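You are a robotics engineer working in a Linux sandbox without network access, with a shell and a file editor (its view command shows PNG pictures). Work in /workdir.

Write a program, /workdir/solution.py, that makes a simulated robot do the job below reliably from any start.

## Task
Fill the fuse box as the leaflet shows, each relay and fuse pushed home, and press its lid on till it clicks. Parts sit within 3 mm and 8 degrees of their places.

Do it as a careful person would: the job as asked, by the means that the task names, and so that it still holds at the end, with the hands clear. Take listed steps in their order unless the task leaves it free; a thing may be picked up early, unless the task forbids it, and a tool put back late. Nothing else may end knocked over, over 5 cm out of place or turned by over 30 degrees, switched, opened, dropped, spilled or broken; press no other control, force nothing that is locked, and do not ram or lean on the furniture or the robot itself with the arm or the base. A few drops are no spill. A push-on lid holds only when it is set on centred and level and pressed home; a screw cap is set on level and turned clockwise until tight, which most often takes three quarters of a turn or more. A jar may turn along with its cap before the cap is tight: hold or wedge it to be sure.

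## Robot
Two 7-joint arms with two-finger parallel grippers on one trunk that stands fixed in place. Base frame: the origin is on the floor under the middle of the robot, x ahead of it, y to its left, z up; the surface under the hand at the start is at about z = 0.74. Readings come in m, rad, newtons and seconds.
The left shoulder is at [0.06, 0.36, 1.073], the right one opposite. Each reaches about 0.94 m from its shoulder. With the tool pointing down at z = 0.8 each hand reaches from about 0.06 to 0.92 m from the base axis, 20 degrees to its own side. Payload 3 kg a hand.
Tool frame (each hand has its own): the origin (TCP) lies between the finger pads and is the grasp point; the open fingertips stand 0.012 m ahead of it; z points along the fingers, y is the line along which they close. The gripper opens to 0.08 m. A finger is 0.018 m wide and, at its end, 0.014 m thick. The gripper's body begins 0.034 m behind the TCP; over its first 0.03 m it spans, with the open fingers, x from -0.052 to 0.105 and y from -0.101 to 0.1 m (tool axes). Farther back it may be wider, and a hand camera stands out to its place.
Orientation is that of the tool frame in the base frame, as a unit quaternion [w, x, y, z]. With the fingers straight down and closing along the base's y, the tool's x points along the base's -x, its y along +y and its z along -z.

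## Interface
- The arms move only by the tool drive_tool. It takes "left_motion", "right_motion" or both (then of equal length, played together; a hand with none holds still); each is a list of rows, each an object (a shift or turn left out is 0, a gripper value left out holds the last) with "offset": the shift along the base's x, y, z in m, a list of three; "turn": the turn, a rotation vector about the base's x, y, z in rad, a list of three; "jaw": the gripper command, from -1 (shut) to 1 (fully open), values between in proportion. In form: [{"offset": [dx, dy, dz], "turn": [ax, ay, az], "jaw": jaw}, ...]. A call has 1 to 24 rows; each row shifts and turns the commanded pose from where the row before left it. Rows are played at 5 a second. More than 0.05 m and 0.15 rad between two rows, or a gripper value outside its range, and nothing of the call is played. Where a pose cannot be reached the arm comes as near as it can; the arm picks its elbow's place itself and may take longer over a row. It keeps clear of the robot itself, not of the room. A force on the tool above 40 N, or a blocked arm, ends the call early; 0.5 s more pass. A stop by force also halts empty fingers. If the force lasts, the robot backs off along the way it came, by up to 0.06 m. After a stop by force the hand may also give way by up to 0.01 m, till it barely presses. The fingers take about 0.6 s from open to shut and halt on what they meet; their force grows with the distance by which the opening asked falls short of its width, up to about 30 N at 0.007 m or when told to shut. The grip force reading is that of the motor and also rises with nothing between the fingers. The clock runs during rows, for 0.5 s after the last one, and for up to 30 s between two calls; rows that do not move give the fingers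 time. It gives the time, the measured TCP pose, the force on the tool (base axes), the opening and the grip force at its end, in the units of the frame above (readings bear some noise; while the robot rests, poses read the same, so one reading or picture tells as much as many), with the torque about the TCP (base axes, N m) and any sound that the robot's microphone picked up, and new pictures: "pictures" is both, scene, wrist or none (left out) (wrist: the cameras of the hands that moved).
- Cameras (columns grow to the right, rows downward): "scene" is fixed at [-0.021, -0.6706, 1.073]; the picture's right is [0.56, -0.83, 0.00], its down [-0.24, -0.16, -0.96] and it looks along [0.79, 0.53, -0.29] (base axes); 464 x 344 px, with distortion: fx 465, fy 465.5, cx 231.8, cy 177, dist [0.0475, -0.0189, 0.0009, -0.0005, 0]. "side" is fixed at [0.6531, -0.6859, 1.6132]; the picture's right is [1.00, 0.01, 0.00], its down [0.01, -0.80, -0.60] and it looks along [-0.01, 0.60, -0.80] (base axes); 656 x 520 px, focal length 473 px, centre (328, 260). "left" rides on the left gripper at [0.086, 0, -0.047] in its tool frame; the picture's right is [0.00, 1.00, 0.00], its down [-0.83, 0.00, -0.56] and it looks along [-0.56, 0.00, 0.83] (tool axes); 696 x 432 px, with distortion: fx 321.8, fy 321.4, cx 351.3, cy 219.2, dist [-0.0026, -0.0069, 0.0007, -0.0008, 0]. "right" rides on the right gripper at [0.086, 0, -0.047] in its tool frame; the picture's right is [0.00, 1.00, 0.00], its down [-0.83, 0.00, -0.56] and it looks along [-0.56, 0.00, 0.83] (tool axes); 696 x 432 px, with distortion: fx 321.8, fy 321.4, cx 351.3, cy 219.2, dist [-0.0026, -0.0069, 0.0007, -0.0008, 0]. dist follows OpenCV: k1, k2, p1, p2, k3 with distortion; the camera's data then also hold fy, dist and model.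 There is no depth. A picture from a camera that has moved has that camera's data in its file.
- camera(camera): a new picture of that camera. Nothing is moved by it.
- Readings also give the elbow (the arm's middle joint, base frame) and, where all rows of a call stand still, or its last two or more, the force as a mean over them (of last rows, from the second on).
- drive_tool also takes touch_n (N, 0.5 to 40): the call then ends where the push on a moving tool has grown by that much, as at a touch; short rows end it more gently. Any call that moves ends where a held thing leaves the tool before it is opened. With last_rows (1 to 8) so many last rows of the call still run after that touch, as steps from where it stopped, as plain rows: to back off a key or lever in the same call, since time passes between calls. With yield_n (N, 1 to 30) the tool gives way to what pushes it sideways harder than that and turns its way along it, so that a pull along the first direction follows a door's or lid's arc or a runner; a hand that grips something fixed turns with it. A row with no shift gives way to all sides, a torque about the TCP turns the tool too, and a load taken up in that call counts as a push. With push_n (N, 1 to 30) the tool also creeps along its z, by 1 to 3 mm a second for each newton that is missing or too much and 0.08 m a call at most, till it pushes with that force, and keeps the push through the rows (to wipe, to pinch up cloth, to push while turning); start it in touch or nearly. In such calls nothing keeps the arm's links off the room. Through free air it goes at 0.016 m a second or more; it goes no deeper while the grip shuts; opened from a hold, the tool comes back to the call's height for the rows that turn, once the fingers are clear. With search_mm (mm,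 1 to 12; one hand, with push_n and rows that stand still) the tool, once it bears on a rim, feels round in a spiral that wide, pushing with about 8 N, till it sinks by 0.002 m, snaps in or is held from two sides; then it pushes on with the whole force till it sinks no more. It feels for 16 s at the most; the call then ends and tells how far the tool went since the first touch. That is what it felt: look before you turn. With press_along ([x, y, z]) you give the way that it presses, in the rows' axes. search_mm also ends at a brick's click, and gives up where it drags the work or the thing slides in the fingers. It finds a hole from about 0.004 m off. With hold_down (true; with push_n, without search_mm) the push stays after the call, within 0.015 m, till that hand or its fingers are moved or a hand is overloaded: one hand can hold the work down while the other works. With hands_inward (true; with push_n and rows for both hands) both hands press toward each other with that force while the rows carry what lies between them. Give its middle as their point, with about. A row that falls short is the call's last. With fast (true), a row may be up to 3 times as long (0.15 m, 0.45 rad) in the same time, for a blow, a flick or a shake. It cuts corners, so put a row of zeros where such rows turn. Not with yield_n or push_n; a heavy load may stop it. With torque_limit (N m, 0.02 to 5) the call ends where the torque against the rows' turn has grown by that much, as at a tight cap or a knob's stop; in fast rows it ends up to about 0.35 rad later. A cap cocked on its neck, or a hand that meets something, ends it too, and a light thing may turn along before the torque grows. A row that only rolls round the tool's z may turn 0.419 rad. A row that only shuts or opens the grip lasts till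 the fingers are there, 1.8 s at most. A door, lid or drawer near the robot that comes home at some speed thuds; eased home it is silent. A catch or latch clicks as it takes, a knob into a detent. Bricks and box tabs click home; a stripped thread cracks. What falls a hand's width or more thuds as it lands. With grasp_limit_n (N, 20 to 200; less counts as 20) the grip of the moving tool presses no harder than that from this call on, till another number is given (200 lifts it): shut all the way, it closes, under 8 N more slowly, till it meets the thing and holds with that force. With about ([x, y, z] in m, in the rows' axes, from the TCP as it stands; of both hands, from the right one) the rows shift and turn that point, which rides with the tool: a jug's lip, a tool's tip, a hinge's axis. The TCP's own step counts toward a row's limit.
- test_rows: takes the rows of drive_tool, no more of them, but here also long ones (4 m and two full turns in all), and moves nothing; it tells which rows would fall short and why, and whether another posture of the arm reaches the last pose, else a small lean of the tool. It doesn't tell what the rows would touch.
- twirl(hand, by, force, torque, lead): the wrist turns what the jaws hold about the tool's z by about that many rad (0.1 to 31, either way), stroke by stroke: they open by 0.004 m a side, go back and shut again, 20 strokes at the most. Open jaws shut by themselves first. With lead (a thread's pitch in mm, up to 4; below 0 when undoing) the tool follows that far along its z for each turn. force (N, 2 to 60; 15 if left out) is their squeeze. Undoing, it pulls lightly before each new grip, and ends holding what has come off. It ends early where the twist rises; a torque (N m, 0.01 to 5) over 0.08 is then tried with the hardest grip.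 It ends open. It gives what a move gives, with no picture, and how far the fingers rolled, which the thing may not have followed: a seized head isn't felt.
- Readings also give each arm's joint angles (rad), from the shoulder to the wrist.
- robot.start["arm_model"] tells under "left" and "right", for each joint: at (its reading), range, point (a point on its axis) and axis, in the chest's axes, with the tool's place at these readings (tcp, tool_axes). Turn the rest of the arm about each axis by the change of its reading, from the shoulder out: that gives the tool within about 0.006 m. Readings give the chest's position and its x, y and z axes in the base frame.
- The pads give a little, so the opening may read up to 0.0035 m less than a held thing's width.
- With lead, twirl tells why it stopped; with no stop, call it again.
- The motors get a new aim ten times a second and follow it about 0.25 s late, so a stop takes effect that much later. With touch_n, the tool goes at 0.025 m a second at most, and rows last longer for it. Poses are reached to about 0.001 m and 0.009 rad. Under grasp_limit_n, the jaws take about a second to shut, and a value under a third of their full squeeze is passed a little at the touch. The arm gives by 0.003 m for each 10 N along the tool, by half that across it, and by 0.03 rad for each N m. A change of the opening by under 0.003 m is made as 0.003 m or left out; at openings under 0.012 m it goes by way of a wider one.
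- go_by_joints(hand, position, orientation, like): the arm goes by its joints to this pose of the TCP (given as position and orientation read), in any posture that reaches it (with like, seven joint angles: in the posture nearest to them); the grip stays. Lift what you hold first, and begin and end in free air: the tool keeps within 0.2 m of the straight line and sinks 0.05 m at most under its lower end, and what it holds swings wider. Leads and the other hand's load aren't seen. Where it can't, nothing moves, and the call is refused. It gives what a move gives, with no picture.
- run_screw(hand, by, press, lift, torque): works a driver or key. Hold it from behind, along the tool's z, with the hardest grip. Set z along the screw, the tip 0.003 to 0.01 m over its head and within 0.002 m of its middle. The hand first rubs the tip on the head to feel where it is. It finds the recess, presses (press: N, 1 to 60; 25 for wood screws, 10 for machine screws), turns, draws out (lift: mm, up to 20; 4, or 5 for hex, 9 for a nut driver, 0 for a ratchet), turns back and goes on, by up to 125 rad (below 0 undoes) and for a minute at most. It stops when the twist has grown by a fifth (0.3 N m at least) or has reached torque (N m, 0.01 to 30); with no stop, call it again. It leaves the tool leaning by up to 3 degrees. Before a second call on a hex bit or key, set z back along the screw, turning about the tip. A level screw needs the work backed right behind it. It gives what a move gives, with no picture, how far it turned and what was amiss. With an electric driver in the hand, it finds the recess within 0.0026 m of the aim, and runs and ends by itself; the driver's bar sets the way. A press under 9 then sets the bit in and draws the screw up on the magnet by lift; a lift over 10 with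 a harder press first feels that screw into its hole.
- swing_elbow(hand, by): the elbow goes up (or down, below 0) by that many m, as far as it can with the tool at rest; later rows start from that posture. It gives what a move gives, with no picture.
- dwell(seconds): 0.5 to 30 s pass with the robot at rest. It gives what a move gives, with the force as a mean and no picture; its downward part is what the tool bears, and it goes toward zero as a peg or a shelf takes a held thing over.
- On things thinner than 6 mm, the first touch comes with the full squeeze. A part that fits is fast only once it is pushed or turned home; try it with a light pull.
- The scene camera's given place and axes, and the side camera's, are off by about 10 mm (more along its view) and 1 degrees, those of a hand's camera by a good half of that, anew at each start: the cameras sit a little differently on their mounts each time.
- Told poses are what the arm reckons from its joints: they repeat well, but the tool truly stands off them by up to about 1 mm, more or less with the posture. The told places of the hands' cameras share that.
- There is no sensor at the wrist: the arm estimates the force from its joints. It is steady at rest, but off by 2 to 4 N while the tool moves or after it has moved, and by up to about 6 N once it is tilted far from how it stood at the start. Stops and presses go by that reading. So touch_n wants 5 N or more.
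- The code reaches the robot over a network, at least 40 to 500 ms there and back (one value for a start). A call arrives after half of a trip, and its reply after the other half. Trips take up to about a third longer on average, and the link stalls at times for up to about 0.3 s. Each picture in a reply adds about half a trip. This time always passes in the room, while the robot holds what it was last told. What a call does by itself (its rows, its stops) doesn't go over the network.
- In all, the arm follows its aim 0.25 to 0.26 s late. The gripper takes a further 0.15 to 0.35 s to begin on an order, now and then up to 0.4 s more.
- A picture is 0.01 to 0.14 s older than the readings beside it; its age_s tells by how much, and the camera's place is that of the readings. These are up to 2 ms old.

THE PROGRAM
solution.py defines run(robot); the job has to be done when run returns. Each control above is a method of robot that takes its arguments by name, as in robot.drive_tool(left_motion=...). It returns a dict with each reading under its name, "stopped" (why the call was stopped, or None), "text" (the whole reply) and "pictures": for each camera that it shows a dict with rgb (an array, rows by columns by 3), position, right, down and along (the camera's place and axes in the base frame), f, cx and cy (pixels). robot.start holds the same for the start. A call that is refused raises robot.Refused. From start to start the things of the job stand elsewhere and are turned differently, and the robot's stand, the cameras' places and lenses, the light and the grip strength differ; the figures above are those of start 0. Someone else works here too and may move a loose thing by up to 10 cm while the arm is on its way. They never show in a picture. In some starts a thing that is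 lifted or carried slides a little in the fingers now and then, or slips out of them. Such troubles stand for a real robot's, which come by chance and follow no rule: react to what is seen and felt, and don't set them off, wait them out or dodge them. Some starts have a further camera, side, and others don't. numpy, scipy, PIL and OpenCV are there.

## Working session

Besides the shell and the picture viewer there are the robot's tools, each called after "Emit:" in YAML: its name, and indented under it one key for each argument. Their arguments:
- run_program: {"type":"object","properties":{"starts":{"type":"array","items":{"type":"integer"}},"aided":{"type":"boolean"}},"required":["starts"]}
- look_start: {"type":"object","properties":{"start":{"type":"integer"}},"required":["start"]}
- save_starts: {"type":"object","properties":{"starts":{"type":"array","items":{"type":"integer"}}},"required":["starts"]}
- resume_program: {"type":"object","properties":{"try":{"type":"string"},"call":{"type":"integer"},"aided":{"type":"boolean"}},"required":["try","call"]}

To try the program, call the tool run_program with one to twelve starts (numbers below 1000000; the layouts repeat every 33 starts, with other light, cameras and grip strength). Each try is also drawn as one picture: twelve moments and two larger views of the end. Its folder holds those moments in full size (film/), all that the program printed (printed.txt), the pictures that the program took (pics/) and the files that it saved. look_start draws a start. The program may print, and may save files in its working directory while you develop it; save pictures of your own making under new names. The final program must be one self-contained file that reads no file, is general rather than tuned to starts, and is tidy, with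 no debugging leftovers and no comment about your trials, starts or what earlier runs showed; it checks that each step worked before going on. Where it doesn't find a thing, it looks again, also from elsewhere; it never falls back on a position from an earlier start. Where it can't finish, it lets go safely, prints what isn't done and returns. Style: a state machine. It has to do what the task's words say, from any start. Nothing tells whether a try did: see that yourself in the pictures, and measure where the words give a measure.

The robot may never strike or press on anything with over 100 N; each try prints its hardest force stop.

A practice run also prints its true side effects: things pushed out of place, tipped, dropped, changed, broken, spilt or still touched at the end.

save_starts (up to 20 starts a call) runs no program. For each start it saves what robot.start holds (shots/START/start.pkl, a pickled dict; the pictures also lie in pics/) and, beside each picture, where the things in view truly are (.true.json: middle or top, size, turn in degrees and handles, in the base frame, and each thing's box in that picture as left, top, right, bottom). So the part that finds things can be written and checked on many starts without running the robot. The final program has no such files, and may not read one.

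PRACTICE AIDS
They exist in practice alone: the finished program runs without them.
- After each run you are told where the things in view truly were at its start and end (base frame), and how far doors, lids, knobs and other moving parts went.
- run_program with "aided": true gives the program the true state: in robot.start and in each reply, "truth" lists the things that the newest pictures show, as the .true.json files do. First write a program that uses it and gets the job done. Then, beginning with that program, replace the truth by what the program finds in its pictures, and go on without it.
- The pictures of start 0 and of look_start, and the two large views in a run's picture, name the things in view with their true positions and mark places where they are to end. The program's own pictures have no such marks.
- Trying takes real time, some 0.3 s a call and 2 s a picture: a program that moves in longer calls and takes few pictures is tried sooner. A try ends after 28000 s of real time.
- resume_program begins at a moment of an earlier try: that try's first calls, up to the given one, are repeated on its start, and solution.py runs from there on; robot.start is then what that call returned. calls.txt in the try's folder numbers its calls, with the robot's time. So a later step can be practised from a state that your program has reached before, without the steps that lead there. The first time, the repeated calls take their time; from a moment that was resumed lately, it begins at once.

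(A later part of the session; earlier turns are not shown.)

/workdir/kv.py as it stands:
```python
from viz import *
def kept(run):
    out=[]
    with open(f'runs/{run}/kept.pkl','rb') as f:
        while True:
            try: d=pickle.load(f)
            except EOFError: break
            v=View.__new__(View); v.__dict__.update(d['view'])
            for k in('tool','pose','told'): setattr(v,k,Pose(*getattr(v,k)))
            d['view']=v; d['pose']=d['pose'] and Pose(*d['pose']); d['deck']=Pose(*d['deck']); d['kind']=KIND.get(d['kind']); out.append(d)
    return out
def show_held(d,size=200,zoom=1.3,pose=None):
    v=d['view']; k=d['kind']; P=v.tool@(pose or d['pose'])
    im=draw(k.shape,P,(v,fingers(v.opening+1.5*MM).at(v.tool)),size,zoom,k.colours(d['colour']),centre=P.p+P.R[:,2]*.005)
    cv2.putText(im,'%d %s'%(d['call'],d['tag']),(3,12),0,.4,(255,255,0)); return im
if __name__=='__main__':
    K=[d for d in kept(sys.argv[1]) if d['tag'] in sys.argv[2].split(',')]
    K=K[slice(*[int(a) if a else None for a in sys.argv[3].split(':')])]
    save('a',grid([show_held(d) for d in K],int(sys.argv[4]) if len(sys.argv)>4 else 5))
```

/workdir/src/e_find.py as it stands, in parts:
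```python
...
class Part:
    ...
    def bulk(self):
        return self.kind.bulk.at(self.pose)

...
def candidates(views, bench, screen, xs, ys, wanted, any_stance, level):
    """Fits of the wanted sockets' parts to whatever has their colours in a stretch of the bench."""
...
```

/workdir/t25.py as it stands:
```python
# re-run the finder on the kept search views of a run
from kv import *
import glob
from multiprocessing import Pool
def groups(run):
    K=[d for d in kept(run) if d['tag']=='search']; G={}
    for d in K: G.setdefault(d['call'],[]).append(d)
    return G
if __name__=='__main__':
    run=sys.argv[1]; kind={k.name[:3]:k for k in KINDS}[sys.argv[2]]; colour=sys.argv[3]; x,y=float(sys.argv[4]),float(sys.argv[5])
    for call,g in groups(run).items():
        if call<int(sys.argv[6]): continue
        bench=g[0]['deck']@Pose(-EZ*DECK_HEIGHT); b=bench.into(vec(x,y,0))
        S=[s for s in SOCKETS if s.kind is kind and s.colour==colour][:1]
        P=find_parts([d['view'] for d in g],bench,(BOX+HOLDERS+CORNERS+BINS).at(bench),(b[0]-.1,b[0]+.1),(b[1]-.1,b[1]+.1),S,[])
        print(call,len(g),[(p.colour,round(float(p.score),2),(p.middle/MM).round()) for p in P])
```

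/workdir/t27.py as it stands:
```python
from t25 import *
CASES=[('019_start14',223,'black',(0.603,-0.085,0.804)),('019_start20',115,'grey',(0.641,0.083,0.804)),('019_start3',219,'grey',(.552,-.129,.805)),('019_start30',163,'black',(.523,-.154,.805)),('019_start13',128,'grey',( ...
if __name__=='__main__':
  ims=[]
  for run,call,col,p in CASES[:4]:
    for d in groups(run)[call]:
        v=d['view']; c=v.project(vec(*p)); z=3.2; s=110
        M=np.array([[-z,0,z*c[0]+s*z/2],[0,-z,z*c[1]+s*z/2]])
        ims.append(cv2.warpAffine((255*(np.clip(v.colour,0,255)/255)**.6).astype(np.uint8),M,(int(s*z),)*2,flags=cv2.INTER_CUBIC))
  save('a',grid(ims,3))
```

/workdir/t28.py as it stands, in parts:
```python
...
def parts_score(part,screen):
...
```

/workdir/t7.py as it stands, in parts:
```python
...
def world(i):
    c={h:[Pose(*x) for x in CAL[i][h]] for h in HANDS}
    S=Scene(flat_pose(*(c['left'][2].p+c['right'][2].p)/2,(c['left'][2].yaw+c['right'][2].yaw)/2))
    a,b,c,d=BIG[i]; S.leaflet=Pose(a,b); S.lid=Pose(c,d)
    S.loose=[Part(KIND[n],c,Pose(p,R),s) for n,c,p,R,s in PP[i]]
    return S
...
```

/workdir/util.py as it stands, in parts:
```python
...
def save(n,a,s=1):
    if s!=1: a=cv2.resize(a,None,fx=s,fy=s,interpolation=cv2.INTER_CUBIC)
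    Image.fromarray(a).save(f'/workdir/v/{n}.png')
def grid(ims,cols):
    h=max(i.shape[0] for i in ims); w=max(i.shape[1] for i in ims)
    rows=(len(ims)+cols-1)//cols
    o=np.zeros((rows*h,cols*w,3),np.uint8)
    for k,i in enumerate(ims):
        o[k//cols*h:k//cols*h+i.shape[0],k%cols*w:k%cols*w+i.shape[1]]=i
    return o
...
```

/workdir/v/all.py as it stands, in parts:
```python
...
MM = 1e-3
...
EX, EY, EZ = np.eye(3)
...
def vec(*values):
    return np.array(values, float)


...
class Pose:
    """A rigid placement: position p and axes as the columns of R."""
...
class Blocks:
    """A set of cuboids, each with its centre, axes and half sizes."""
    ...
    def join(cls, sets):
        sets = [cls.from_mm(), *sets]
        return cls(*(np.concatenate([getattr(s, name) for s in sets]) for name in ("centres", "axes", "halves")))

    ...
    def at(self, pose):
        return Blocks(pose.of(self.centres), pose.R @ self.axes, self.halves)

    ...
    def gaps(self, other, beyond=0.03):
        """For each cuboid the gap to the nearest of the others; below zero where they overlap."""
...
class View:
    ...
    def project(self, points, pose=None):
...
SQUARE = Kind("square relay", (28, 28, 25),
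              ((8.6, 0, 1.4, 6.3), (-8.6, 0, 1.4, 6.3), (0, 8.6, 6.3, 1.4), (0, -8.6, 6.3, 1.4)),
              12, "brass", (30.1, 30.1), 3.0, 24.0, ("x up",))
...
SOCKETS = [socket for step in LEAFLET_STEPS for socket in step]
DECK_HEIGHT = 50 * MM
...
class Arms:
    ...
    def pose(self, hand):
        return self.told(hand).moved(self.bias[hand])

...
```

Emit:
run_program:
  starts: [14,20,6,7,22,27]

```text
start 14: the program ran to its end; ended at 1165 s after 486 calls; force stops 0; side effects: none; picture: runs/020_start14/film.png
truly, at the start (base frame, m): square relay middle [0.748, 0.244, 0.754], turned -72.0 degrees; square relay middle [0.768, 0.322, 0.754], turned -149.0 degrees; square relay middle [0.749, 0.169, 0.754], turned 95.0 degrees; square relay middle [0.428, 0.371, 0.754], turned -75.0 degrees; narrow relay middle [0.702, 0.353, 0.748], turned 134.0 degrees; narrow relay middle [0.679, 0.227, 0.748], turned 20.0 degrees; narrow relay middle [0.457, 0.216, 0.748], turned 66.0 degrees; cartridge fuse middle [0.727, -0.325, 0.746], turned -112.0 degrees; cartridge fuse middle [0.515, -0.174, 0.746], turned 72.0 degrees; cartridge fuse middle [0.341, -0.299, 0.746], turned 11.0 degrees; cartridge fuse middle [0.84, -0.15, 0.746], turned -90.0 degrees; cartridge fuse middle [0.691, -0.044, 0.746], turned -111.0 degrees; maxi fuse middle [0.728, -0.113, 0.744], turned -74.0 degrees; maxi fuse middle [0.458, -0.222, 0.744], turned -105.0 degrees; maxi fuse middle [0.759, -0.027, 0.744], turned 50.0 degrees; maxi fuse middle [0.54, -0.396, 0.744], turned -44.0 degrees
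truly, at the end (base frame, m): square relay middle [0.607, -0.09, 0.809], turned 85.0 degrees; square relay middle [0.629, 0.026, 0.798], turned 180.0 degrees; square relay middle [0.629, 0.08, 0.798], turned -180.0 degrees; square relay middle [0.428, 0.371, 0.754], turned -75.0 degrees; narrow relay middle [0.702, 0.353, 0.748], turned 134.0 degrees; narrow relay middle [0.679, 0.227, 0.748], turned 20.0 degrees; narrow relay middle [0.457, 0.216, 0.748], turned 66.0 degrees; cartridge fuse middle [0.727, -0.325, 0.746], turned -112.0 degrees; cartridge fuse middle [0.496, -0.163, 0.746], turned 72.0 degrees; cartridge fuse middle [0.341, -0.299, 0.746], turned 11.0 degrees; cartridge fuse middle [0.818, -0.185, 0.746], turned -90.0 degrees; cartridge fuse middle [0.691, -0.044, 0.746], turned -111.0 degrees; maxi fuse middle [0.728, -0.113, 0.744], turned -74.0 degrees; maxi fuse middle [0.458, -0.222, 0.744], turned -105.0 degrees; maxi fuse middle [0.759, -0.027, 0.744], turned 50.0 degrees; maxi fuse middle [0.54, -0.396, 0.744], turned -44.0 degrees
seated 2 snaps 2 clock 1165.2 real 1943 DRAG car True [-17.0 10.0] [-18.0 10.0] 20; DRAG car True [-20.0 -35.0] [-19.0 -32.0] 24; INT INSERT 125 SAB0; FOUND 133 False [('black', 'squ', 0.57, [834, 56, 817], [1.0, 0.0, 0.3])]; DRAG squ False [-67.0 67.0] [0.0 0.0] 26; FOUND 148 False [('black', 'squ', 0.57, [835, -18, 797], [-0.1, -0.4, 0.9])]; ROOM black square relay; ROOM black square relay; FOUND 235 False [('black', 'squ', 0.64, [845, 76, 811], [-0.1, -0.1, 1.0])]; ROOM black square relay; ROOM black square relay; FOUND 242 False [('black', 'squ', 0.56, [644, -100, 803], [1.0, 0.1, 0.1])]; EMPTY 256; FOUND 262 False [('black', 'squ', 0.59, [821, 22, 812], [-0.1, 0.2, 1.0])]; EMPTY 276; FOUND 282 False []; FOUND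 317 True []; FOUND 353 True [('black', 'squ', 0.57, [637, 154, 756], [-0.0, -0.3, -1.0])]; INT INSERT 400 SAB2; FOUND 408 False []; FOUND 444 True []; FOUND 480 True []; Traceback (most recent call last):
  File "solution.py", line 2190, in run
    try: job.run()
         ~~~~~~~^^
  File "solution.py", line 1604, in run
    checkpoint(self, state)  #dev
    ~~~~~~~~~~^^^^^^^^^^^^^
  File "solution.py", line 2177, in checkpoint
    if job.given_up or job.tries['recover']>18: raise RuntimeError('dev abort')
                                                ^^^^^^^^^^^^^^^^^^^^^^^^^^^^^^^
RuntimeError: dev abort

start 20: the program ran to its end; ended at 1863 s after 717 calls; force stops 11, the hardest at 44 N; side effects: none; picture: runs/020_start20/film.png
truly, at the start (base frame, m): square relay middle [0.455, 0.46, 0.754], turned 51.0 degrees; square relay middle [0.451, 0.165, 0.754], turned 45.0 degrees; square relay middle [0.693, 0.188, 0.758], turned 4.0 degrees; square relay middle [0.658, 0.261, 0.762], turned -173.0 degrees; narrow relay middle [0.737, 0.271, 0.748], turned 161.0 degrees; narrow relay middle [0.549, 0.505, 0.748], turned -122.0 degrees; narrow relay middle [0.5, 0.257, 0.748], turned 138.0 degrees; cartridge fuse middle [0.729, 0.125, 0.746], turned 153.0 degrees; cartridge fuse middle [0.767, 0.171, 0.746], turned -101.0 degrees; cartridge fuse middle [0.74, -0.009, 0.746], turned -40.0 degrees; cartridge fuse middle [0.424, 0.092, 0.746], turned -65.0 degrees; cartridge fuse middle [0.706, 0.07, 0.746], turned -87.0 degrees; maxi fuse middle [0.466, -0.211, 0.744], turned 24.0 degrees; maxi fuse middle [0.762, -0.081, 0.744], turned 37.0 degrees; maxi fuse middle [0.617, -0.335, 0.744], turned 117.0 degrees; maxi fuse middle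 [0.602, -0.054, 0.749], turned -96.0 degrees
truly, at the end (base frame, m): square relay middle [0.629, 0.182, 0.798], turned -180.0 degrees; square relay middle [0.625, 0.139, 0.809], turned -176.0 degrees; square relay middle [0.693, 0.188, 0.758], turned 4.0 degrees; square relay middle [0.399, 0.162, 0.754], turned -64.0 degrees; narrow relay middle [0.737, 0.271, 0.748], turned 161.0 degrees; narrow relay middle [0.549, 0.505, 0.748], turned -122.0 degrees; narrow relay middle [0.5, 0.257, 0.748], turned 138.0 degrees; cartridge fuse middle [0.729, 0.125, 0.746], turned 153.0 degrees; cartridge fuse middle [0.767, 0.171, 0.746], turned -101.0 degrees; cartridge fuse middle [0.74, -0.009, 0.746], turned -40.0 degrees; cartridge fuse middle [0.424, 0.092, 0.746], turned -65.0 degrees; cartridge fuse middle [0.706, 0.07, 0.746], turned -87.0 degrees; maxi fuse middle [0.466, -0.211, 0.744], turned 24.0 degrees; maxi fuse middle [0.762, -0.081, 0.744], turned 37.0 degrees; maxi fuse middle [0.617, -0.335, 0.744], turned 117.0 degrees; maxi fuse middle [0.602, -0.054, 0.749], turned -96.0 degrees
seated 1 snaps 1 clock 1862.5 real 2517 INT INSERT 105 SAB1; FOUND 114 False []; FOUND 149 True []; INT INSERT 195 the force on the t; INT INSERT 240 the force on the t; INT INSERT 282 the force on the t; INT INSERT 327 the force on the t; INT INSERT 368 short; INT INSERT 412 the force on the t; INT INSERT 455 the force on the t; INT INSERT 499 the force on the t; INT INSERT 543 the force on the t; INT INSERT 589 the force on the t; INT INSERT 635 the force on the t; INT INSERT 680 the force on the t; Traceback (most recent call last):
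  File "solution.py", line 2190, in run
    try: job.run()
         ~~~~~~~^^
  File "solution.py", line 1604, in run
    checkpoint(self, state)  #dev
    ~~~~~~~~~~^^^^^^^^^^^^^
  File "solution.py", line 2177, in checkpoint
    if job.given_up or job.tries['recover']>18: raise RuntimeError('dev abort')
                                                ^^^^^^^^^^^^^^^^^^^^^^^^^^^^^^^
RuntimeError: dev abort

start 6: the program ran to its end; ended at 2580 s after 1450 calls; force stops 0; side effects: none; picture: runs/020_start6/film.png
truly, at the start (base frame, m): square relay middle [0.346, 0.258, 0.754], turned 40.0 degrees; square relay middle [0.722, 0.007, 0.754], turned -136.0 degrees; square relay middle [0.498, 0.414, 0.754], turned 75.0 degrees; square relay middle [0.476, 0.237, 0.754], turned 59.0 degrees; narrow relay middle [0.721, 0.111, 0.748], turned -101.0 degrees; narrow relay middle [0.681, 0.38, 0.748], turned 49.0 degrees; narrow relay middle [0.734, 0.252, 0.748], turned 27.0 degrees; cartridge fuse middle [0.638, -0.149, 0.746], turned 171.0 degrees; cartridge fuse middle [0.46, -0.143, 0.746], turned -78.0 degrees; cartridge fuse middle [0.58, -0.368, 0.747], turned -66.0 degrees; cartridge fuse middle [0.716, -0.147, 0.746], turned 179.0 degrees; cartridge fuse middle [0.51, -0.264, 0.746], turned -88.0 degrees; maxi fuse middle [0.445, 0.017, 0.744], turned -125.0 degrees; maxi fuse middle [0.368, -0.189, 0.744], turned 44.0 degrees; maxi fuse middle [0.73, -0.036, 0.744], turned -108.0 degrees; maxi fuse middle [0.736, 0.064, 0.744], turned 176.0 degrees
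truly, at the end (base frame, m): square relay middle [0.629, 0.081, 0.798], turned -180.0 degrees; square relay middle [0.629, -0.081, 0.798], turned 0.0 degrees; square relay middle [0.629, -0.027, 0.798], turned -180.0 degrees; square relay middle [0.629, 0.027, 0.798], turned 90.0 degrees; narrow relay middle [0.585, 0.094, 0.798], turned 0.0 degrees; narrow relay middle [0.585, 0.065, 0.798], turned 0.0 degrees; narrow relay middle [0.585, 0.036, 0.798], turned 0.0 degrees; cartridge fuse middle [0.585, 0.004, 0.796], turned -180.0 degrees; cartridge fuse middle [0.585, -0.021, 0.796], turned 180.0 degrees; cartridge fuse middle [0.585, -0.047, 0.796], turned 0.0 degrees; cartridge fuse middle [0.585, -0.071, 0.795], turned 180.0 degrees; cartridge fuse middle [0.585, -0.096, 0.796], turned -180.0 degrees; maxi fuse middle [0.541, 0.089, 0.794], turned -180.0 degrees; maxi fuse middle [0.541, 0.054, 0.794], turned -180.0 degrees; maxi fuse middle [0.541, 0.017, 0.794], turned -180.0 degrees; maxi fuse middle [0.541, -0.018, 0.794], turned -180.0 degrees
All parts are pushed home and the lid is on.
seated 18 snaps 19 clock 2580.0 real 2782 DRAG car True [63.0 -17.0] [63.0 -17.0] 20; DRAG max True [0.0 -20.0] [1.000 -19.0] 22; INT INSERT 143 SAB0; INT HAND_OVER 217 slip; EMPTY 233; UNSEEN 349; DRAG squ True [2.0 17.0] [1.000 16.0] 22; INT INSERT 421 SAB3; FOUND 429 False [('grey', 'squ', 0.69, [567, -48, 805], [1.0, -0.0, 0.0])]; INT HAND_OVER 548 slip; SLID 656; INT INSERT 671 SAB6; FOUND 680 False [('blue', 'nar', 0.84, [593, 43, 816], [0.1, 0.1, 1.0])]; INT HAND_OVER 868 slip; INT INSERT 923 SAB9; FOUND 932 False [('yellow', 'car', 1.0, [595, -71, 798], [0.2, 1.0, 0.0])]; INT INSERT 1249 SAB16; FOUND 1257 False [('green', 'max', 0.97, [528, -76, 796], [1.0, -0.0,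 0.1])]; INT INSERT 1285 slip; INT SET_LID 1389 slip; LID True [-0.300 0.200 4.9]

start 7: the program ran to its end; ended at 1459 s after 552 calls; force stops 0; side effects: none; picture: runs/020_start7/film.png
truly, at the start (base frame, m): square relay middle [0.714, 0.296, 0.754], turned 91.0 degrees; square relay middle [0.747, 0.136, 0.754], turned 57.0 degrees; square relay middle [0.468, 0.365, 0.754], turned 15.0 degrees; square relay middle [0.715, 0.207, 0.754], turned 114.0 degrees; narrow relay middle [0.711, 0.446, 0.748], turned -116.0 degrees; narrow relay middle [0.741, 0.004, 0.748], turned -118.0 degrees; narrow relay middle [0.472, 0.164, 0.748], turned -91.0 degrees; cartridge fuse middle [0.745, -0.047, 0.746], turned -126.0 degrees; cartridge fuse middle [0.487, -0.252, 0.746], turned -86.0 degrees; cartridge fuse middle [0.698, -0.01, 0.747], turned -11.0 degrees; cartridge fuse middle [0.513, -0.103, 0.746], turned -159.0 degrees; cartridge fuse middle [0.554, -0.321, 0.747], turned -68.0 degrees; maxi fuse middle [0.659, -0.383, 0.744], turned 34.0 degrees; maxi fuse middle [0.637, -0.103, 0.749], turned -113.0 degrees; maxi fuse middle [0.415, -0.129, 0.744], turned 24.0 degrees; maxi fuse middle [0.425, 0.056, 0.744], turned -36.0 degrees
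truly, at the end (base frame, m): 
seated 2 snaps 2 clock 1458.5 real 2759 INT INSERT 74 SAB0; FOUND 83 False [('black', 'squ', 0.65, [569, 203, 758], [1.0, -0.3, -0.0])]; INT INSERT 230 slip; FOUND 239 False []; FOUND 275 True []; FOUND 311 True [('black', 'squ', 0.6, [819, 8, 799], [0.2, 0.1, 1.0])]; ROOM black square relay; ROOM black square relay; FOUND 318 False []; FOUND 353 True [('black', 'squ', 0.56, [823, -33, 797], [0.9, 0.1, 0.3])]; ROOM black square relay; ROOM black square relay; FOUND 359 False [('black', 'squ', 0.63, [820, 55, 799], [0.9, -0.3, -0.2])]; ROOM black square relay; ROOM black square relay; FOUND 366 False []; FOUND 401 True [('black', 'squ', 0.57, [814, -49, 803], [-0.5, 0.1, 0.9])]; ROOM black square relay; ROOM black square relay; ROOM black square relay; FOUND 429 False [('black', 'squ', 0.66, [821, 11, 795], [-0.4, 0.2, 0.9])]; ROOM black square relay; ROOM black square relay; FOUND 436 False []; FOUND 471 True [('black', 'squ', 0.58, [822, 10, 796], [0.1, -0.2, 1.0])]; ROOM black square relay; ROOM black square relay; FOUND 478 False []; FOUND 513 True []; FOUND 549 True []; Traceback (most recent call last):
  File "solution.py", line 2190, in run
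    try: job.run()
         ~~~~~~~^^
  File "solution.py", line 1604, in run
    checkpoint(self, state)  #dev
    ~~~~~~~~~~^^^^^^^^^^^^^
  File "solution.py", line 2177, in checkpoint
    if job.given_up or job.tries['recover']>18: raise RuntimeError('dev abort')
                                                ^^^^^^^^^^^^^^^^^^^^^^^^^^^^^^^
RuntimeError: dev abort

start 22: the program ran to its end; ended at 2584 s after 1370 calls; force stops 2, the hardest at 40 N; side effects: none; picture: runs/020_start22/film.png
truly, at the start (base frame, m): square relay middle [0.492, 0.304, 0.754], turned 77.0 degrees; square relay middle [0.567, 0.384, 0.754], turned 130.0 degrees; square relay middle [0.82, 0.211, 0.754], turned 77.0 degrees; square relay middle [0.843, 0.109, 0.754], turned 16.0 degrees; narrow relay middle [0.816, 0.413, 0.748], turned 78.0 degrees; narrow relay middle [0.55, 0.278, 0.748], turned -25.0 degrees; narrow relay middle [0.81, 0.468, 0.748], turned 156.0 degrees; cartridge fuse middle [0.576, -0.135, 0.746], turned -43.0 degrees; cartridge fuse middle [0.84, 0.001, 0.746], turned 67.0 degrees; cartridge fuse middle [0.574, -0.078, 0.747], turned 178.0 degrees; cartridge fuse middle [0.792, -0.034, 0.746], turned 39.0 degrees; cartridge fuse middle [0.842, 0.049, 0.746], turned -175.0 degrees; maxi fuse middle [0.844, -0.078, 0.744], turned 178.0 degrees; maxi fuse middle [0.583, 0.022, 0.747], turned 163.0 degrees; maxi fuse middle [0.523, 0.05, 0.744], turned 9.0 degrees; maxi fuse middle [0.765, -0.38, 0.744], turned 125.0 degrees
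truly, at the end (base frame, m): square relay middle [0.729, 0.131, 0.798], turned -180.0 degrees; square relay middle [0.729, 0.077, 0.798], turned 0.0 degrees; square relay middle [0.729, 0.023, 0.798], turned 0.0 degrees; square relay middle [0.729, -0.031, 0.798], turned 180.0 degrees; narrow relay middle [0.685, 0.145, 0.798], turned 0.0 degrees; narrow relay middle [0.685, 0.116, 0.798], turned 0.0 degrees; narrow relay middle [0.685, 0.087, 0.798], turned 0.0 degrees; cartridge fuse middle [0.685, 0.054, 0.795], turned 180.0 degrees; cartridge fuse middle [0.685, -0.046, 0.795], turned 180.0 degrees; cartridge fuse middle [0.685, 0.004, 0.796], turned 179.0 degrees; cartridge fuse middle [0.685, -0.021, 0.796], turned 0.0 degrees; cartridge fuse middle [0.685, 0.029, 0.796], turned 180.0 degrees; maxi fuse middle [0.641, 0.14, 0.794], turned 180.0 degrees; maxi fuse middle [0.641, 0.104, 0.794], turned 180.0 degrees; maxi fuse middle [0.641, 0.068, 0.794], turned 180.0 degrees; maxi fuse middle [0.641, 0.032, 0.794], turned 0.0 degrees
All parts are pushed home and the lid is on.
seated 18 snaps 19 clock 2584.2 real 3033 DRAG car True [0.0 -65.0] [0.0 -64.0] 21; INT INSERT 158 SAB1; FOUND 166 False [('grey', 'squ', 0.68, [667, 92, 806], [1.0, -0.0, -0.0])]; SLID 186; INT INSERT 230 SAB2; FOUND 239 False [('black', 'squ', 0.62, [649, 26, 803], [1.0, -0.0, -0.0])]; INT INSERT 383 SAB4; FOUND 391 False [('blue', 'nar', 0.82, [702, 149, 817], [0.1, -0.1, 1.0])]; INT INSERT 718 SAB10; FOUND 728 False [('pink', 'car', 0.81, [712, 2, 797], [1.0, 0.1, -0.0])]; DRAG car False [-127.0 -127.0] [0.0 0.0] 23; FOUND 745 False [('pink', 'car', 0.82, [711, 2, 799], [0.9, 0.0, -0.3])]; DRAG car True [-17.0 -63.0] [-19.0 -63.0] 23; FOUND 763 False [('pink', 'car', 0.84, [708, 0,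 798], [1.0, 0.2, -0.0])]; DRAG car True [-156.0 -90.0] [-157.0 -90.0] 22; FOUND 786 False [('pink', 'car', 0.81, [700, -19, 796], [1.0, -0.2, -0.1])]; DRAG car True [-174.0 -47.0] [-172.0 -47.0] 20; FOUND 804 False [('pink', 'car', 0.77, [693, -15, 798], [1.0, 0.0, 0.1])]; EMPTY 821; FOUND 827 False [('pink', 'car', 0.88, [691, -13, 799], [1.0, -0.0, -0.1])]; DRAG car True [-130.0 0.0] [-32.0 -2.0] 22; FOUND 844 False [('pink', 'car', 0.85, [668, -10, 799], [1.0, -0.1, -0.1])]; INT INSERT 1133 SAB15; FOUND 1141 False [('blue', 'max', 0.91, [632, 55, 802], [-0.1, -0.0, 1.0])]; DRAG max True [95.0 0.0] [46.0 -0.0] 21; DRAG None True [-110.0 -7.0] [-105.0 -7.0] 22; LID True [-0.200 -0.100 -1.9]

start 27: the program ran to its end; ended at 2464 s after 1135 calls; force stops 1, the hardest at 40 N; side effects: none; picture: runs/020_start27/film.png
truly, at the start (base frame, m): square relay middle [0.398, 0.228, 0.754], turned -146.0 degrees; square relay middle [0.695, 0.089, 0.754], turned 110.0 degrees; square relay middle [0.497, 0.06, 0.758], turned 64.0 degrees; square relay middle [0.427, 0.003, 0.754], turned -153.0 degrees; narrow relay middle [0.709, 0.229, 0.748], turned -90.0 degrees; narrow relay middle [0.422, 0.293, 0.748], turned 159.0 degrees; narrow relay middle [0.624, 0.346, 0.748], turned 159.0 degrees; cartridge fuse middle [0.489, -0.271, 0.746], turned -19.0 degrees; cartridge fuse middle [0.566, -0.518, 0.746], turned 91.0 degrees; cartridge fuse middle [0.728, -0.028, 0.746], turned -20.0 degrees; cartridge fuse middle [0.4, -0.281, 0.746], turned -54.0 degrees; cartridge fuse middle [0.706, -0.31, 0.746], turned 45.0 degrees; maxi fuse middle [0.392, -0.189, 0.744], turned 90.0 degrees; maxi fuse middle [0.457, -0.465, 0.744], turned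 -162.0 degrees; maxi fuse middle [0.693, -0.498, 0.744], turned 25.0 degrees; maxi fuse middle [0.72, -0.133, 0.744], turned 163.0 degrees
truly, at the end (base frame, m): square relay middle [0.629, -0.019, 0.798], turned 90.0 degrees; square relay middle [0.629, -0.181, 0.798], turned 90.0 degrees; square relay middle [0.629, -0.127, 0.798], turned 180.0 degrees; square relay middle [0.629, -0.073, 0.798], turned -180.0 degrees; narrow relay middle [0.585, -0.063, 0.798], turned 180.0 degrees; narrow relay middle [0.585, -0.034, 0.798], turned 0.0 degrees; narrow relay middle [0.585, -0.005, 0.798], turned -180.0 degrees; cartridge fuse middle [0.585, -0.171, 0.795], turned 180.0 degrees; cartridge fuse middle [0.586, -0.121, 0.796], turned -179.0 degrees; cartridge fuse middle [0.585, -0.146, 0.796], turned 180.0 degrees; cartridge fuse middle [0.585, -0.096, 0.796], turned 180.0 degrees; cartridge fuse middle [0.585, -0.197, 0.796], turned 180.0 degrees; maxi fuse middle [0.541, -0.01, 0.794], turned 180.0 degrees; maxi fuse middle [0.541, -0.046, 0.794], turned 180.0 degrees; maxi fuse middle [0.541, -0.154, 0.794], turned 180.0 degrees; maxi fuse middle [0.541, -0.118, 0.795], turned 180.0 degrees
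All parts are pushed home and the lid is on.
seated 18 snaps 19 clock 2464.2 real 2451 INT INSERT 74 SAB0; FOUND 83 False [('black', 'squ', 0.66, [554, -11, 803], [1.0, -0.0, -0.1])]; SLID 99; INT INSERT 257 SAB3; INT INSERT 341 SAB4; INT INSERT 657 SAB10; FOUND 666 False [('pink', 'car', 0.89, [594, -160, 809], [0.1, 0.1, 1.0])]; UNSEEN 864; DRAG max True [-46.0 -46.0] [-45.0 -44.0] 26; INT INSERT 985 SAB16; FOUND 993 False [('green', 'max', 0.85, [567, -134, 806], [0.9, 0.3, 0.4])]; LID True [0.100 -0.100 -0.100]
```

```bash
cd /workdir && export OMP_NUM_THREADS=1 && grep -n -B7 -A8 "^INT INSERT 230" runs/020_start7/log.txt | cut -c1-250; grep "^deck" runs/020_start7/log.txt; python - <<'E'
from t25 import *
ims=[]
for run,call,p,s,z in [('020_start7',239,(.6,.05,.79),330,1.07),('020_start14',408,(0.607,-0.09,0.809),110,3.2),('020_start20',114,(0.625,0.139,0.809),110,3.2)]:
    for d in groups(run)[call]:
        v=d['view']; c=v.project(vec(*p))
        M=np.array([[-z,0,z*c[0]+176],[0,-z,z*c[1]+176]])
        ims.append(cv2.warpAffine((255*(np.clip(v.colour,0,255)/255)**.6).astype(np.uint8),M,(352,352),flags=cv2.INTER_CUBIC))
save('a',grid(ims,3))
E
```

```text
269-      #225 l 1 t485 [462.5 -31.6 862.8] F [-1.9 2.9 -0.400] w27.4 q [0.6, 0.3, 0.2, 2.3, 1.6, 0.5, -0.8]  
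270-      #226 r 1 t486 [462.2 -50.7 851.9] F [1.100 0.100 0.800] w39.6 q [0.2, 0.3, 0.4, 2.4, 1.5, 0.6, -2.5]  
271-      #227 l 1 t487 [460.6 0.197 893.4] F [-1.100 1.6 -0.300] w27.4 q [0.5, 0.2, 0.1, 2.4, 1.5, 0.6, -0.7]  
272-      #228 r 3 t488 [461.2 -170.2 901.9] F [0.700 1.5 -0.400] w39.6 q [0.0, 0.0, 0.2, 2.6, 1.3, 0.8, -2.4]  
273-== INSERT 488.3 black square relay (socket at 44, -27 mm)
274-      #229 r 12 t492 [371.7 -600.0 981.2] F [-0.600 2.0 -0.500] w39.6 q [-0.9, -0.3, 0.2, 2.7, 0.1, 0.8, -1.1]  
275-      #230 l 14 t493 [449.9 8.1 883.3] F [-3.0 3.4 -0.800] w0.0 q [0.5, 0.2, 0.1, 2.3, 1.0, 0.7, -0.6] stopped in row 4 (left hand): the held thing left the tool; the commanded pose is now the measured one thud
276:INT INSERT 230 slip
277-== RECOVER 492.9 black square relay (socket at 44, -27 mm)
278-      #231 l 1 t495 [449.8 8.1 883.3] F [-2.8 3.3 -0.500] w15.2 q [0.5, 0.2, 0.1, 2.3, 1.0, 0.7, -0.6]  
279-      #232 l 1 t496 [449.8 8.1 913.5] F [-1.200 3.0 -1.000] w15.2 q [0.5, 0.2, 0.1, 2.3, 0.9, 0.7, -0.5]  
280-== SEARCH 495.7 black square relay (socket at 44, -27 mm)
281-      #233 l 14 t500 [369.5 599.8 980.6] F [-1.9 -2.6 0.700] w15.2 q [-0.3, -0.4, -0.4, 2.7, -0.2, 0.8, -0.9]  
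282-      #234 r 14 t503 [447.5 -3.4 955.4] F [-0.800 0.100 -1.6] w79.5 q [-0.3, 0.4, 1.0, 2.1, -0.2, 1.1, 0.8]  
283-      #236 r 10 t506 [440.1 -19.7 955.0] F [-1.300 1.300 0.200] w79.5 q [-0.5, 0.4, 1.3, 2.2, -0.5, 1.1, -0.1]  
284-      #238 r 16 t511 [421.5 20.0 953.3] F [0.500 -0.400 -0.100] w79.5 q [-0.2, 0.2, 1.0, 2.3, -0.1, 0.8, 1.6]  
deck [0.586 0.049 0.791] -8.547082891417918e-05 {'left': array([-0.000, -0.001, 0.000]), 'right': array([0.000, 0.001, -0.000])}
```

View /workdir/v/a.png

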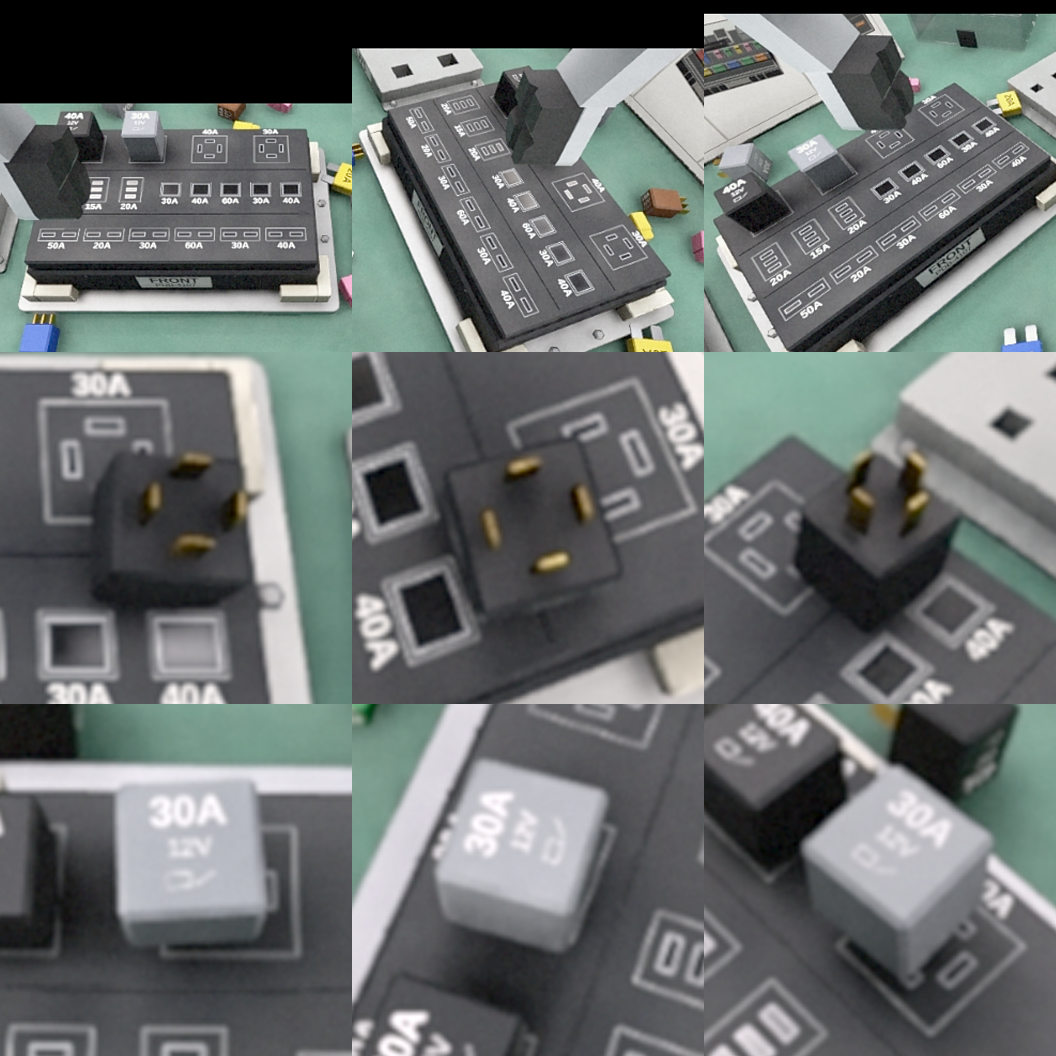

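```bash
cd /workdir && export OMP_NUM_THREADS=1 && python - <<'E'
from t25 import *
G=groups('020_start7')
ims=[up(d['view'].rgb) for d in G[239]]+[up(G[275][k]['view'].rgb) for k in (3,7,11)]
save('a',grid(ims,2))
E
```

```text
(no output)
```

View /workdir/v/a.png

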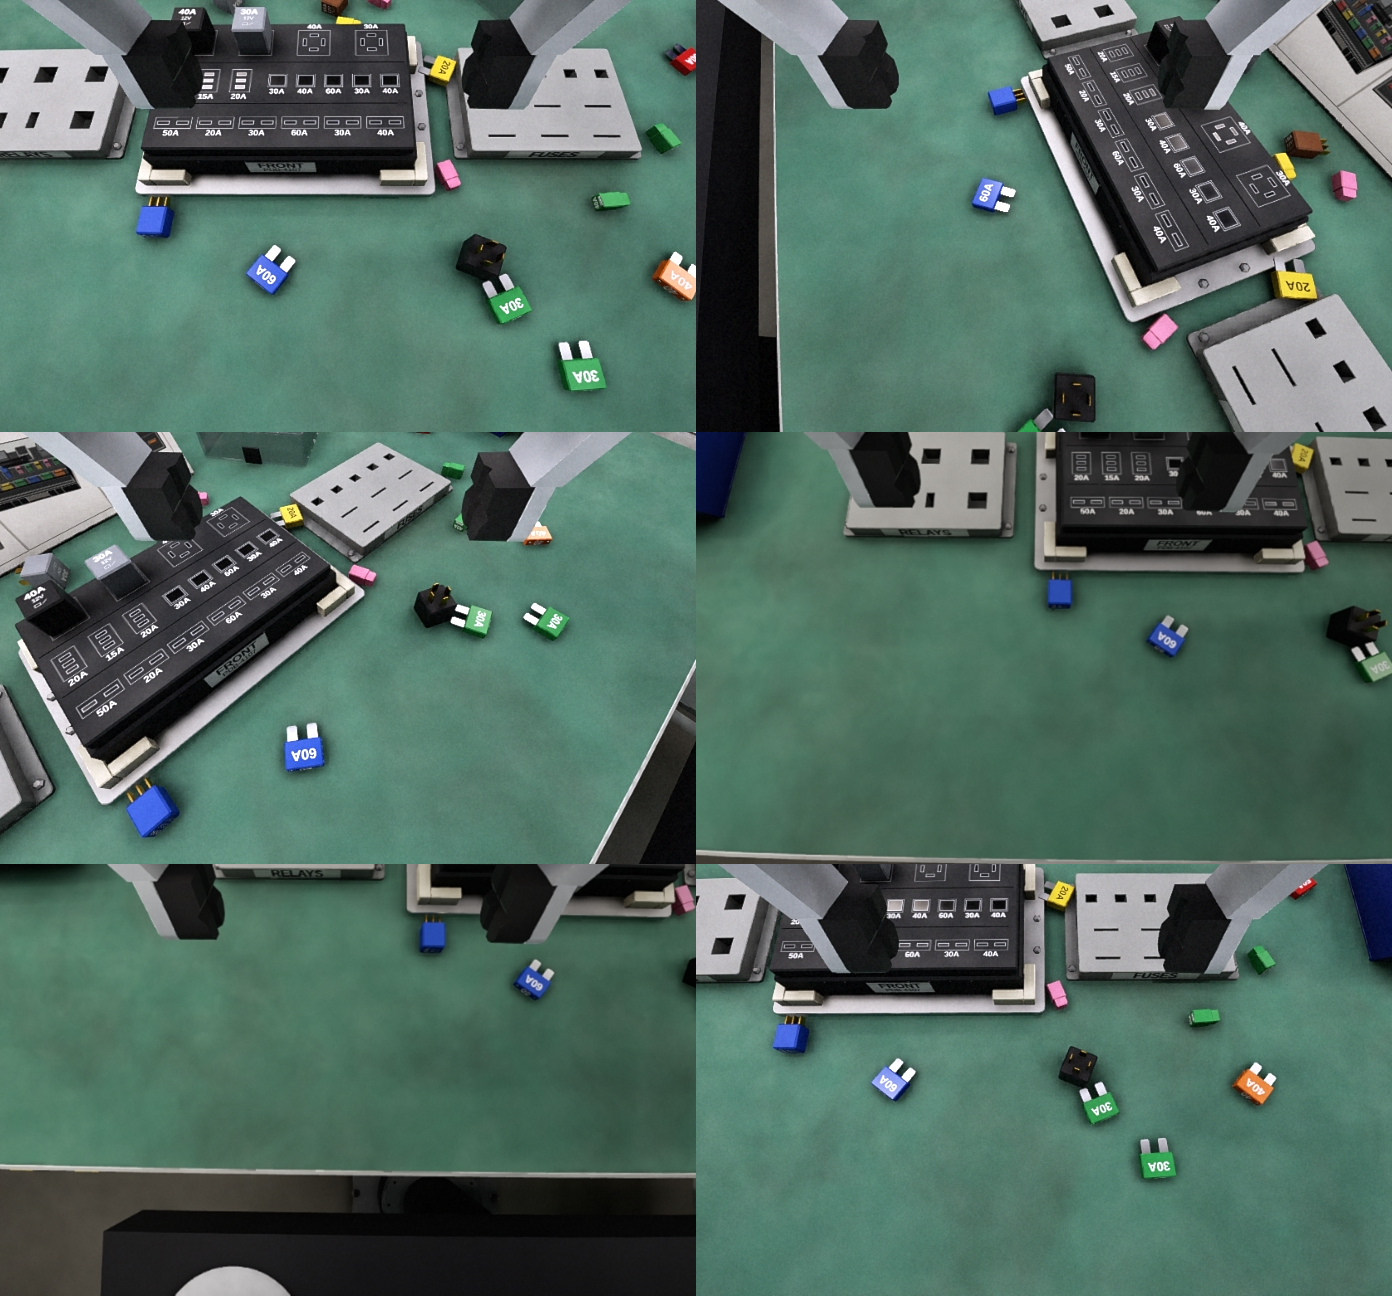

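```bash
cd /workdir && export OMP_NUM_THREADS=1 && cat > t29.py <<'E'
from t28 import *
from t7 import world
def one(a):
    run,call,col=a; g=groups(run)[call]; V=[d['view'] for d in g]; deck=g[0]['deck']
    bench=deck@Pose(-EZ*DECK_HEIGHT); S0=world(7); S0.deck=deck
    screen=S0.screen()+Blocks.join(s.kind.bulk.at(deck@s.place) for s in SOCKETS[:2])
    known=[p for p in S0.loose if p.kind is not SQUARE]; taken=Blocks.join(p.bulk for p in known)
    S=[s for s in SOCKETS if s.kind is SQUARE and s.colour==col][:1]; out=[]
    for P in candidates(V,bench,screen+taken,(-.3,0),(-.35,0.05),S,True,0):
        if P.score>0: out.append((round(float(P.score),2),P.colour,(P.middle/MM).round(),P.pose.R[2].round(1),parts_score(P,screen+taken),P.bulk.gaps(taken).min()/MM))
    return '\n'.join([str(a)]+['   '+' '.join(map(str,o)) for o in sorted(out,key=lambda o:-o[0])[:5]])
if __name__=='__main__': print('\n'.join(Pool(2).map(one,[('020_start7',239,'black'),('020_start7',275,'black')],1)))
E
python t29.py; grep -h "^FOUND" runs/01[5-9]_start*/log.txt runs/020_start*/log.txt | grep squ | grep -E "\-1.0\]|, 1.0\]" | cut -c1-150
```

```text
('020_start7', 239, 'black')
   0.74 black [ 433. -121.  753.] [ 0.  0. -1.] [ 0.76 48.12  0.86 22.62] -5.261565397523316
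   0.74 black [ 433. -121.  753.] [ 0.  0. -1.] [ 0.76 48.12  0.86 22.62] -5.261565397523316
   0.72 black [ 433. -120.  753.] [ 0.  0. -1.] [ 0.74 48.59  0.86 22.61] -5.261565397523316
   0.41 grey [ 416. -295.  755.] [1. 0. 0.] [0.37 5.52 0.43 9.57] -9.16156539752337
   0.21 black [502. -23. 768.] [0.2 0.  1. ] [ 0.4  46.74  0.    0.  ] 30.0
('020_start7', 275, 'black')
   0.68 black [ 432. -121.  753.] [ 0.  0. -1.] [ 0.72 41.61  0.77 20.16] -5.292810920355471
   0.68 black [ 432. -121.  753.] [ 0.  0. -1.] [ 0.72 41.61  0.77 20.16] -5.261565397523316
   0.68 black [ 432. -121.  753.] [ 0.  0. -1.] [ 0.72 41.61  0.77 20.16] -5.261565397523316
   0.32 grey [ 414. -296.  755.] [1. 0. 0.] [ 0.28 35.14  0.38 25.46] -9.16156539752337
   0.31 grey [ 416. -284.  755.] [1. 0. 0.] [ 0.3  41.72  0.33 18.82] -9.16156539752337
FOUND False [('black', 'squ', np.float64(0.66), [558, 326, 753], [0.0, 0.0, -1.0])]
FOUND False [('black', 'squ', np.float64(0.69), [311, 171, 753], [0.0, 0.0, -1.0])]
FOUND False [('grey', 'squ', np.float64(0.81), [545, 564, 753], [0.0, 0.0, -1.0])]
FOUND 122 False [('grey', 'squ', 0.82, [382, 109, 753], [0.0, 0.0, -1.0])]
FOUND 235 False [('black', 'squ', 0.64, [845, 76, 811], [-0.1, -0.1, 1.0])]
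FOUND 262 False [('black', 'squ', 0.59, [821, 22, 812], [-0.1, 0.2, 1.0])]
FOUND 353 True [('black', 'squ', 0.57, [637, 154, 756], [-0.0, -0.3, -1.0])]
FOUND 265 False [('grey', 'squ', 0.71, [749, -318, 753], [0.0, 0.0, -1.0])]
FOUND 225 False [('grey', 'squ', 0.8, [431, 138, 753], [0.0, 0.0, -1.0])]
FOUND 239 False [('grey', 'squ', 0.78, [458, 193, 753], [0.0, 0.0, -1.0])]
FOUND 311 True [('black', 'squ', 0.6, [819, 8, 799], [0.2, 0.1, 1.0])]
FOUND 471 True [('black', 'squ', 0.58, [822, 10, 796], [0.1, -0.2, 1.0])]
```

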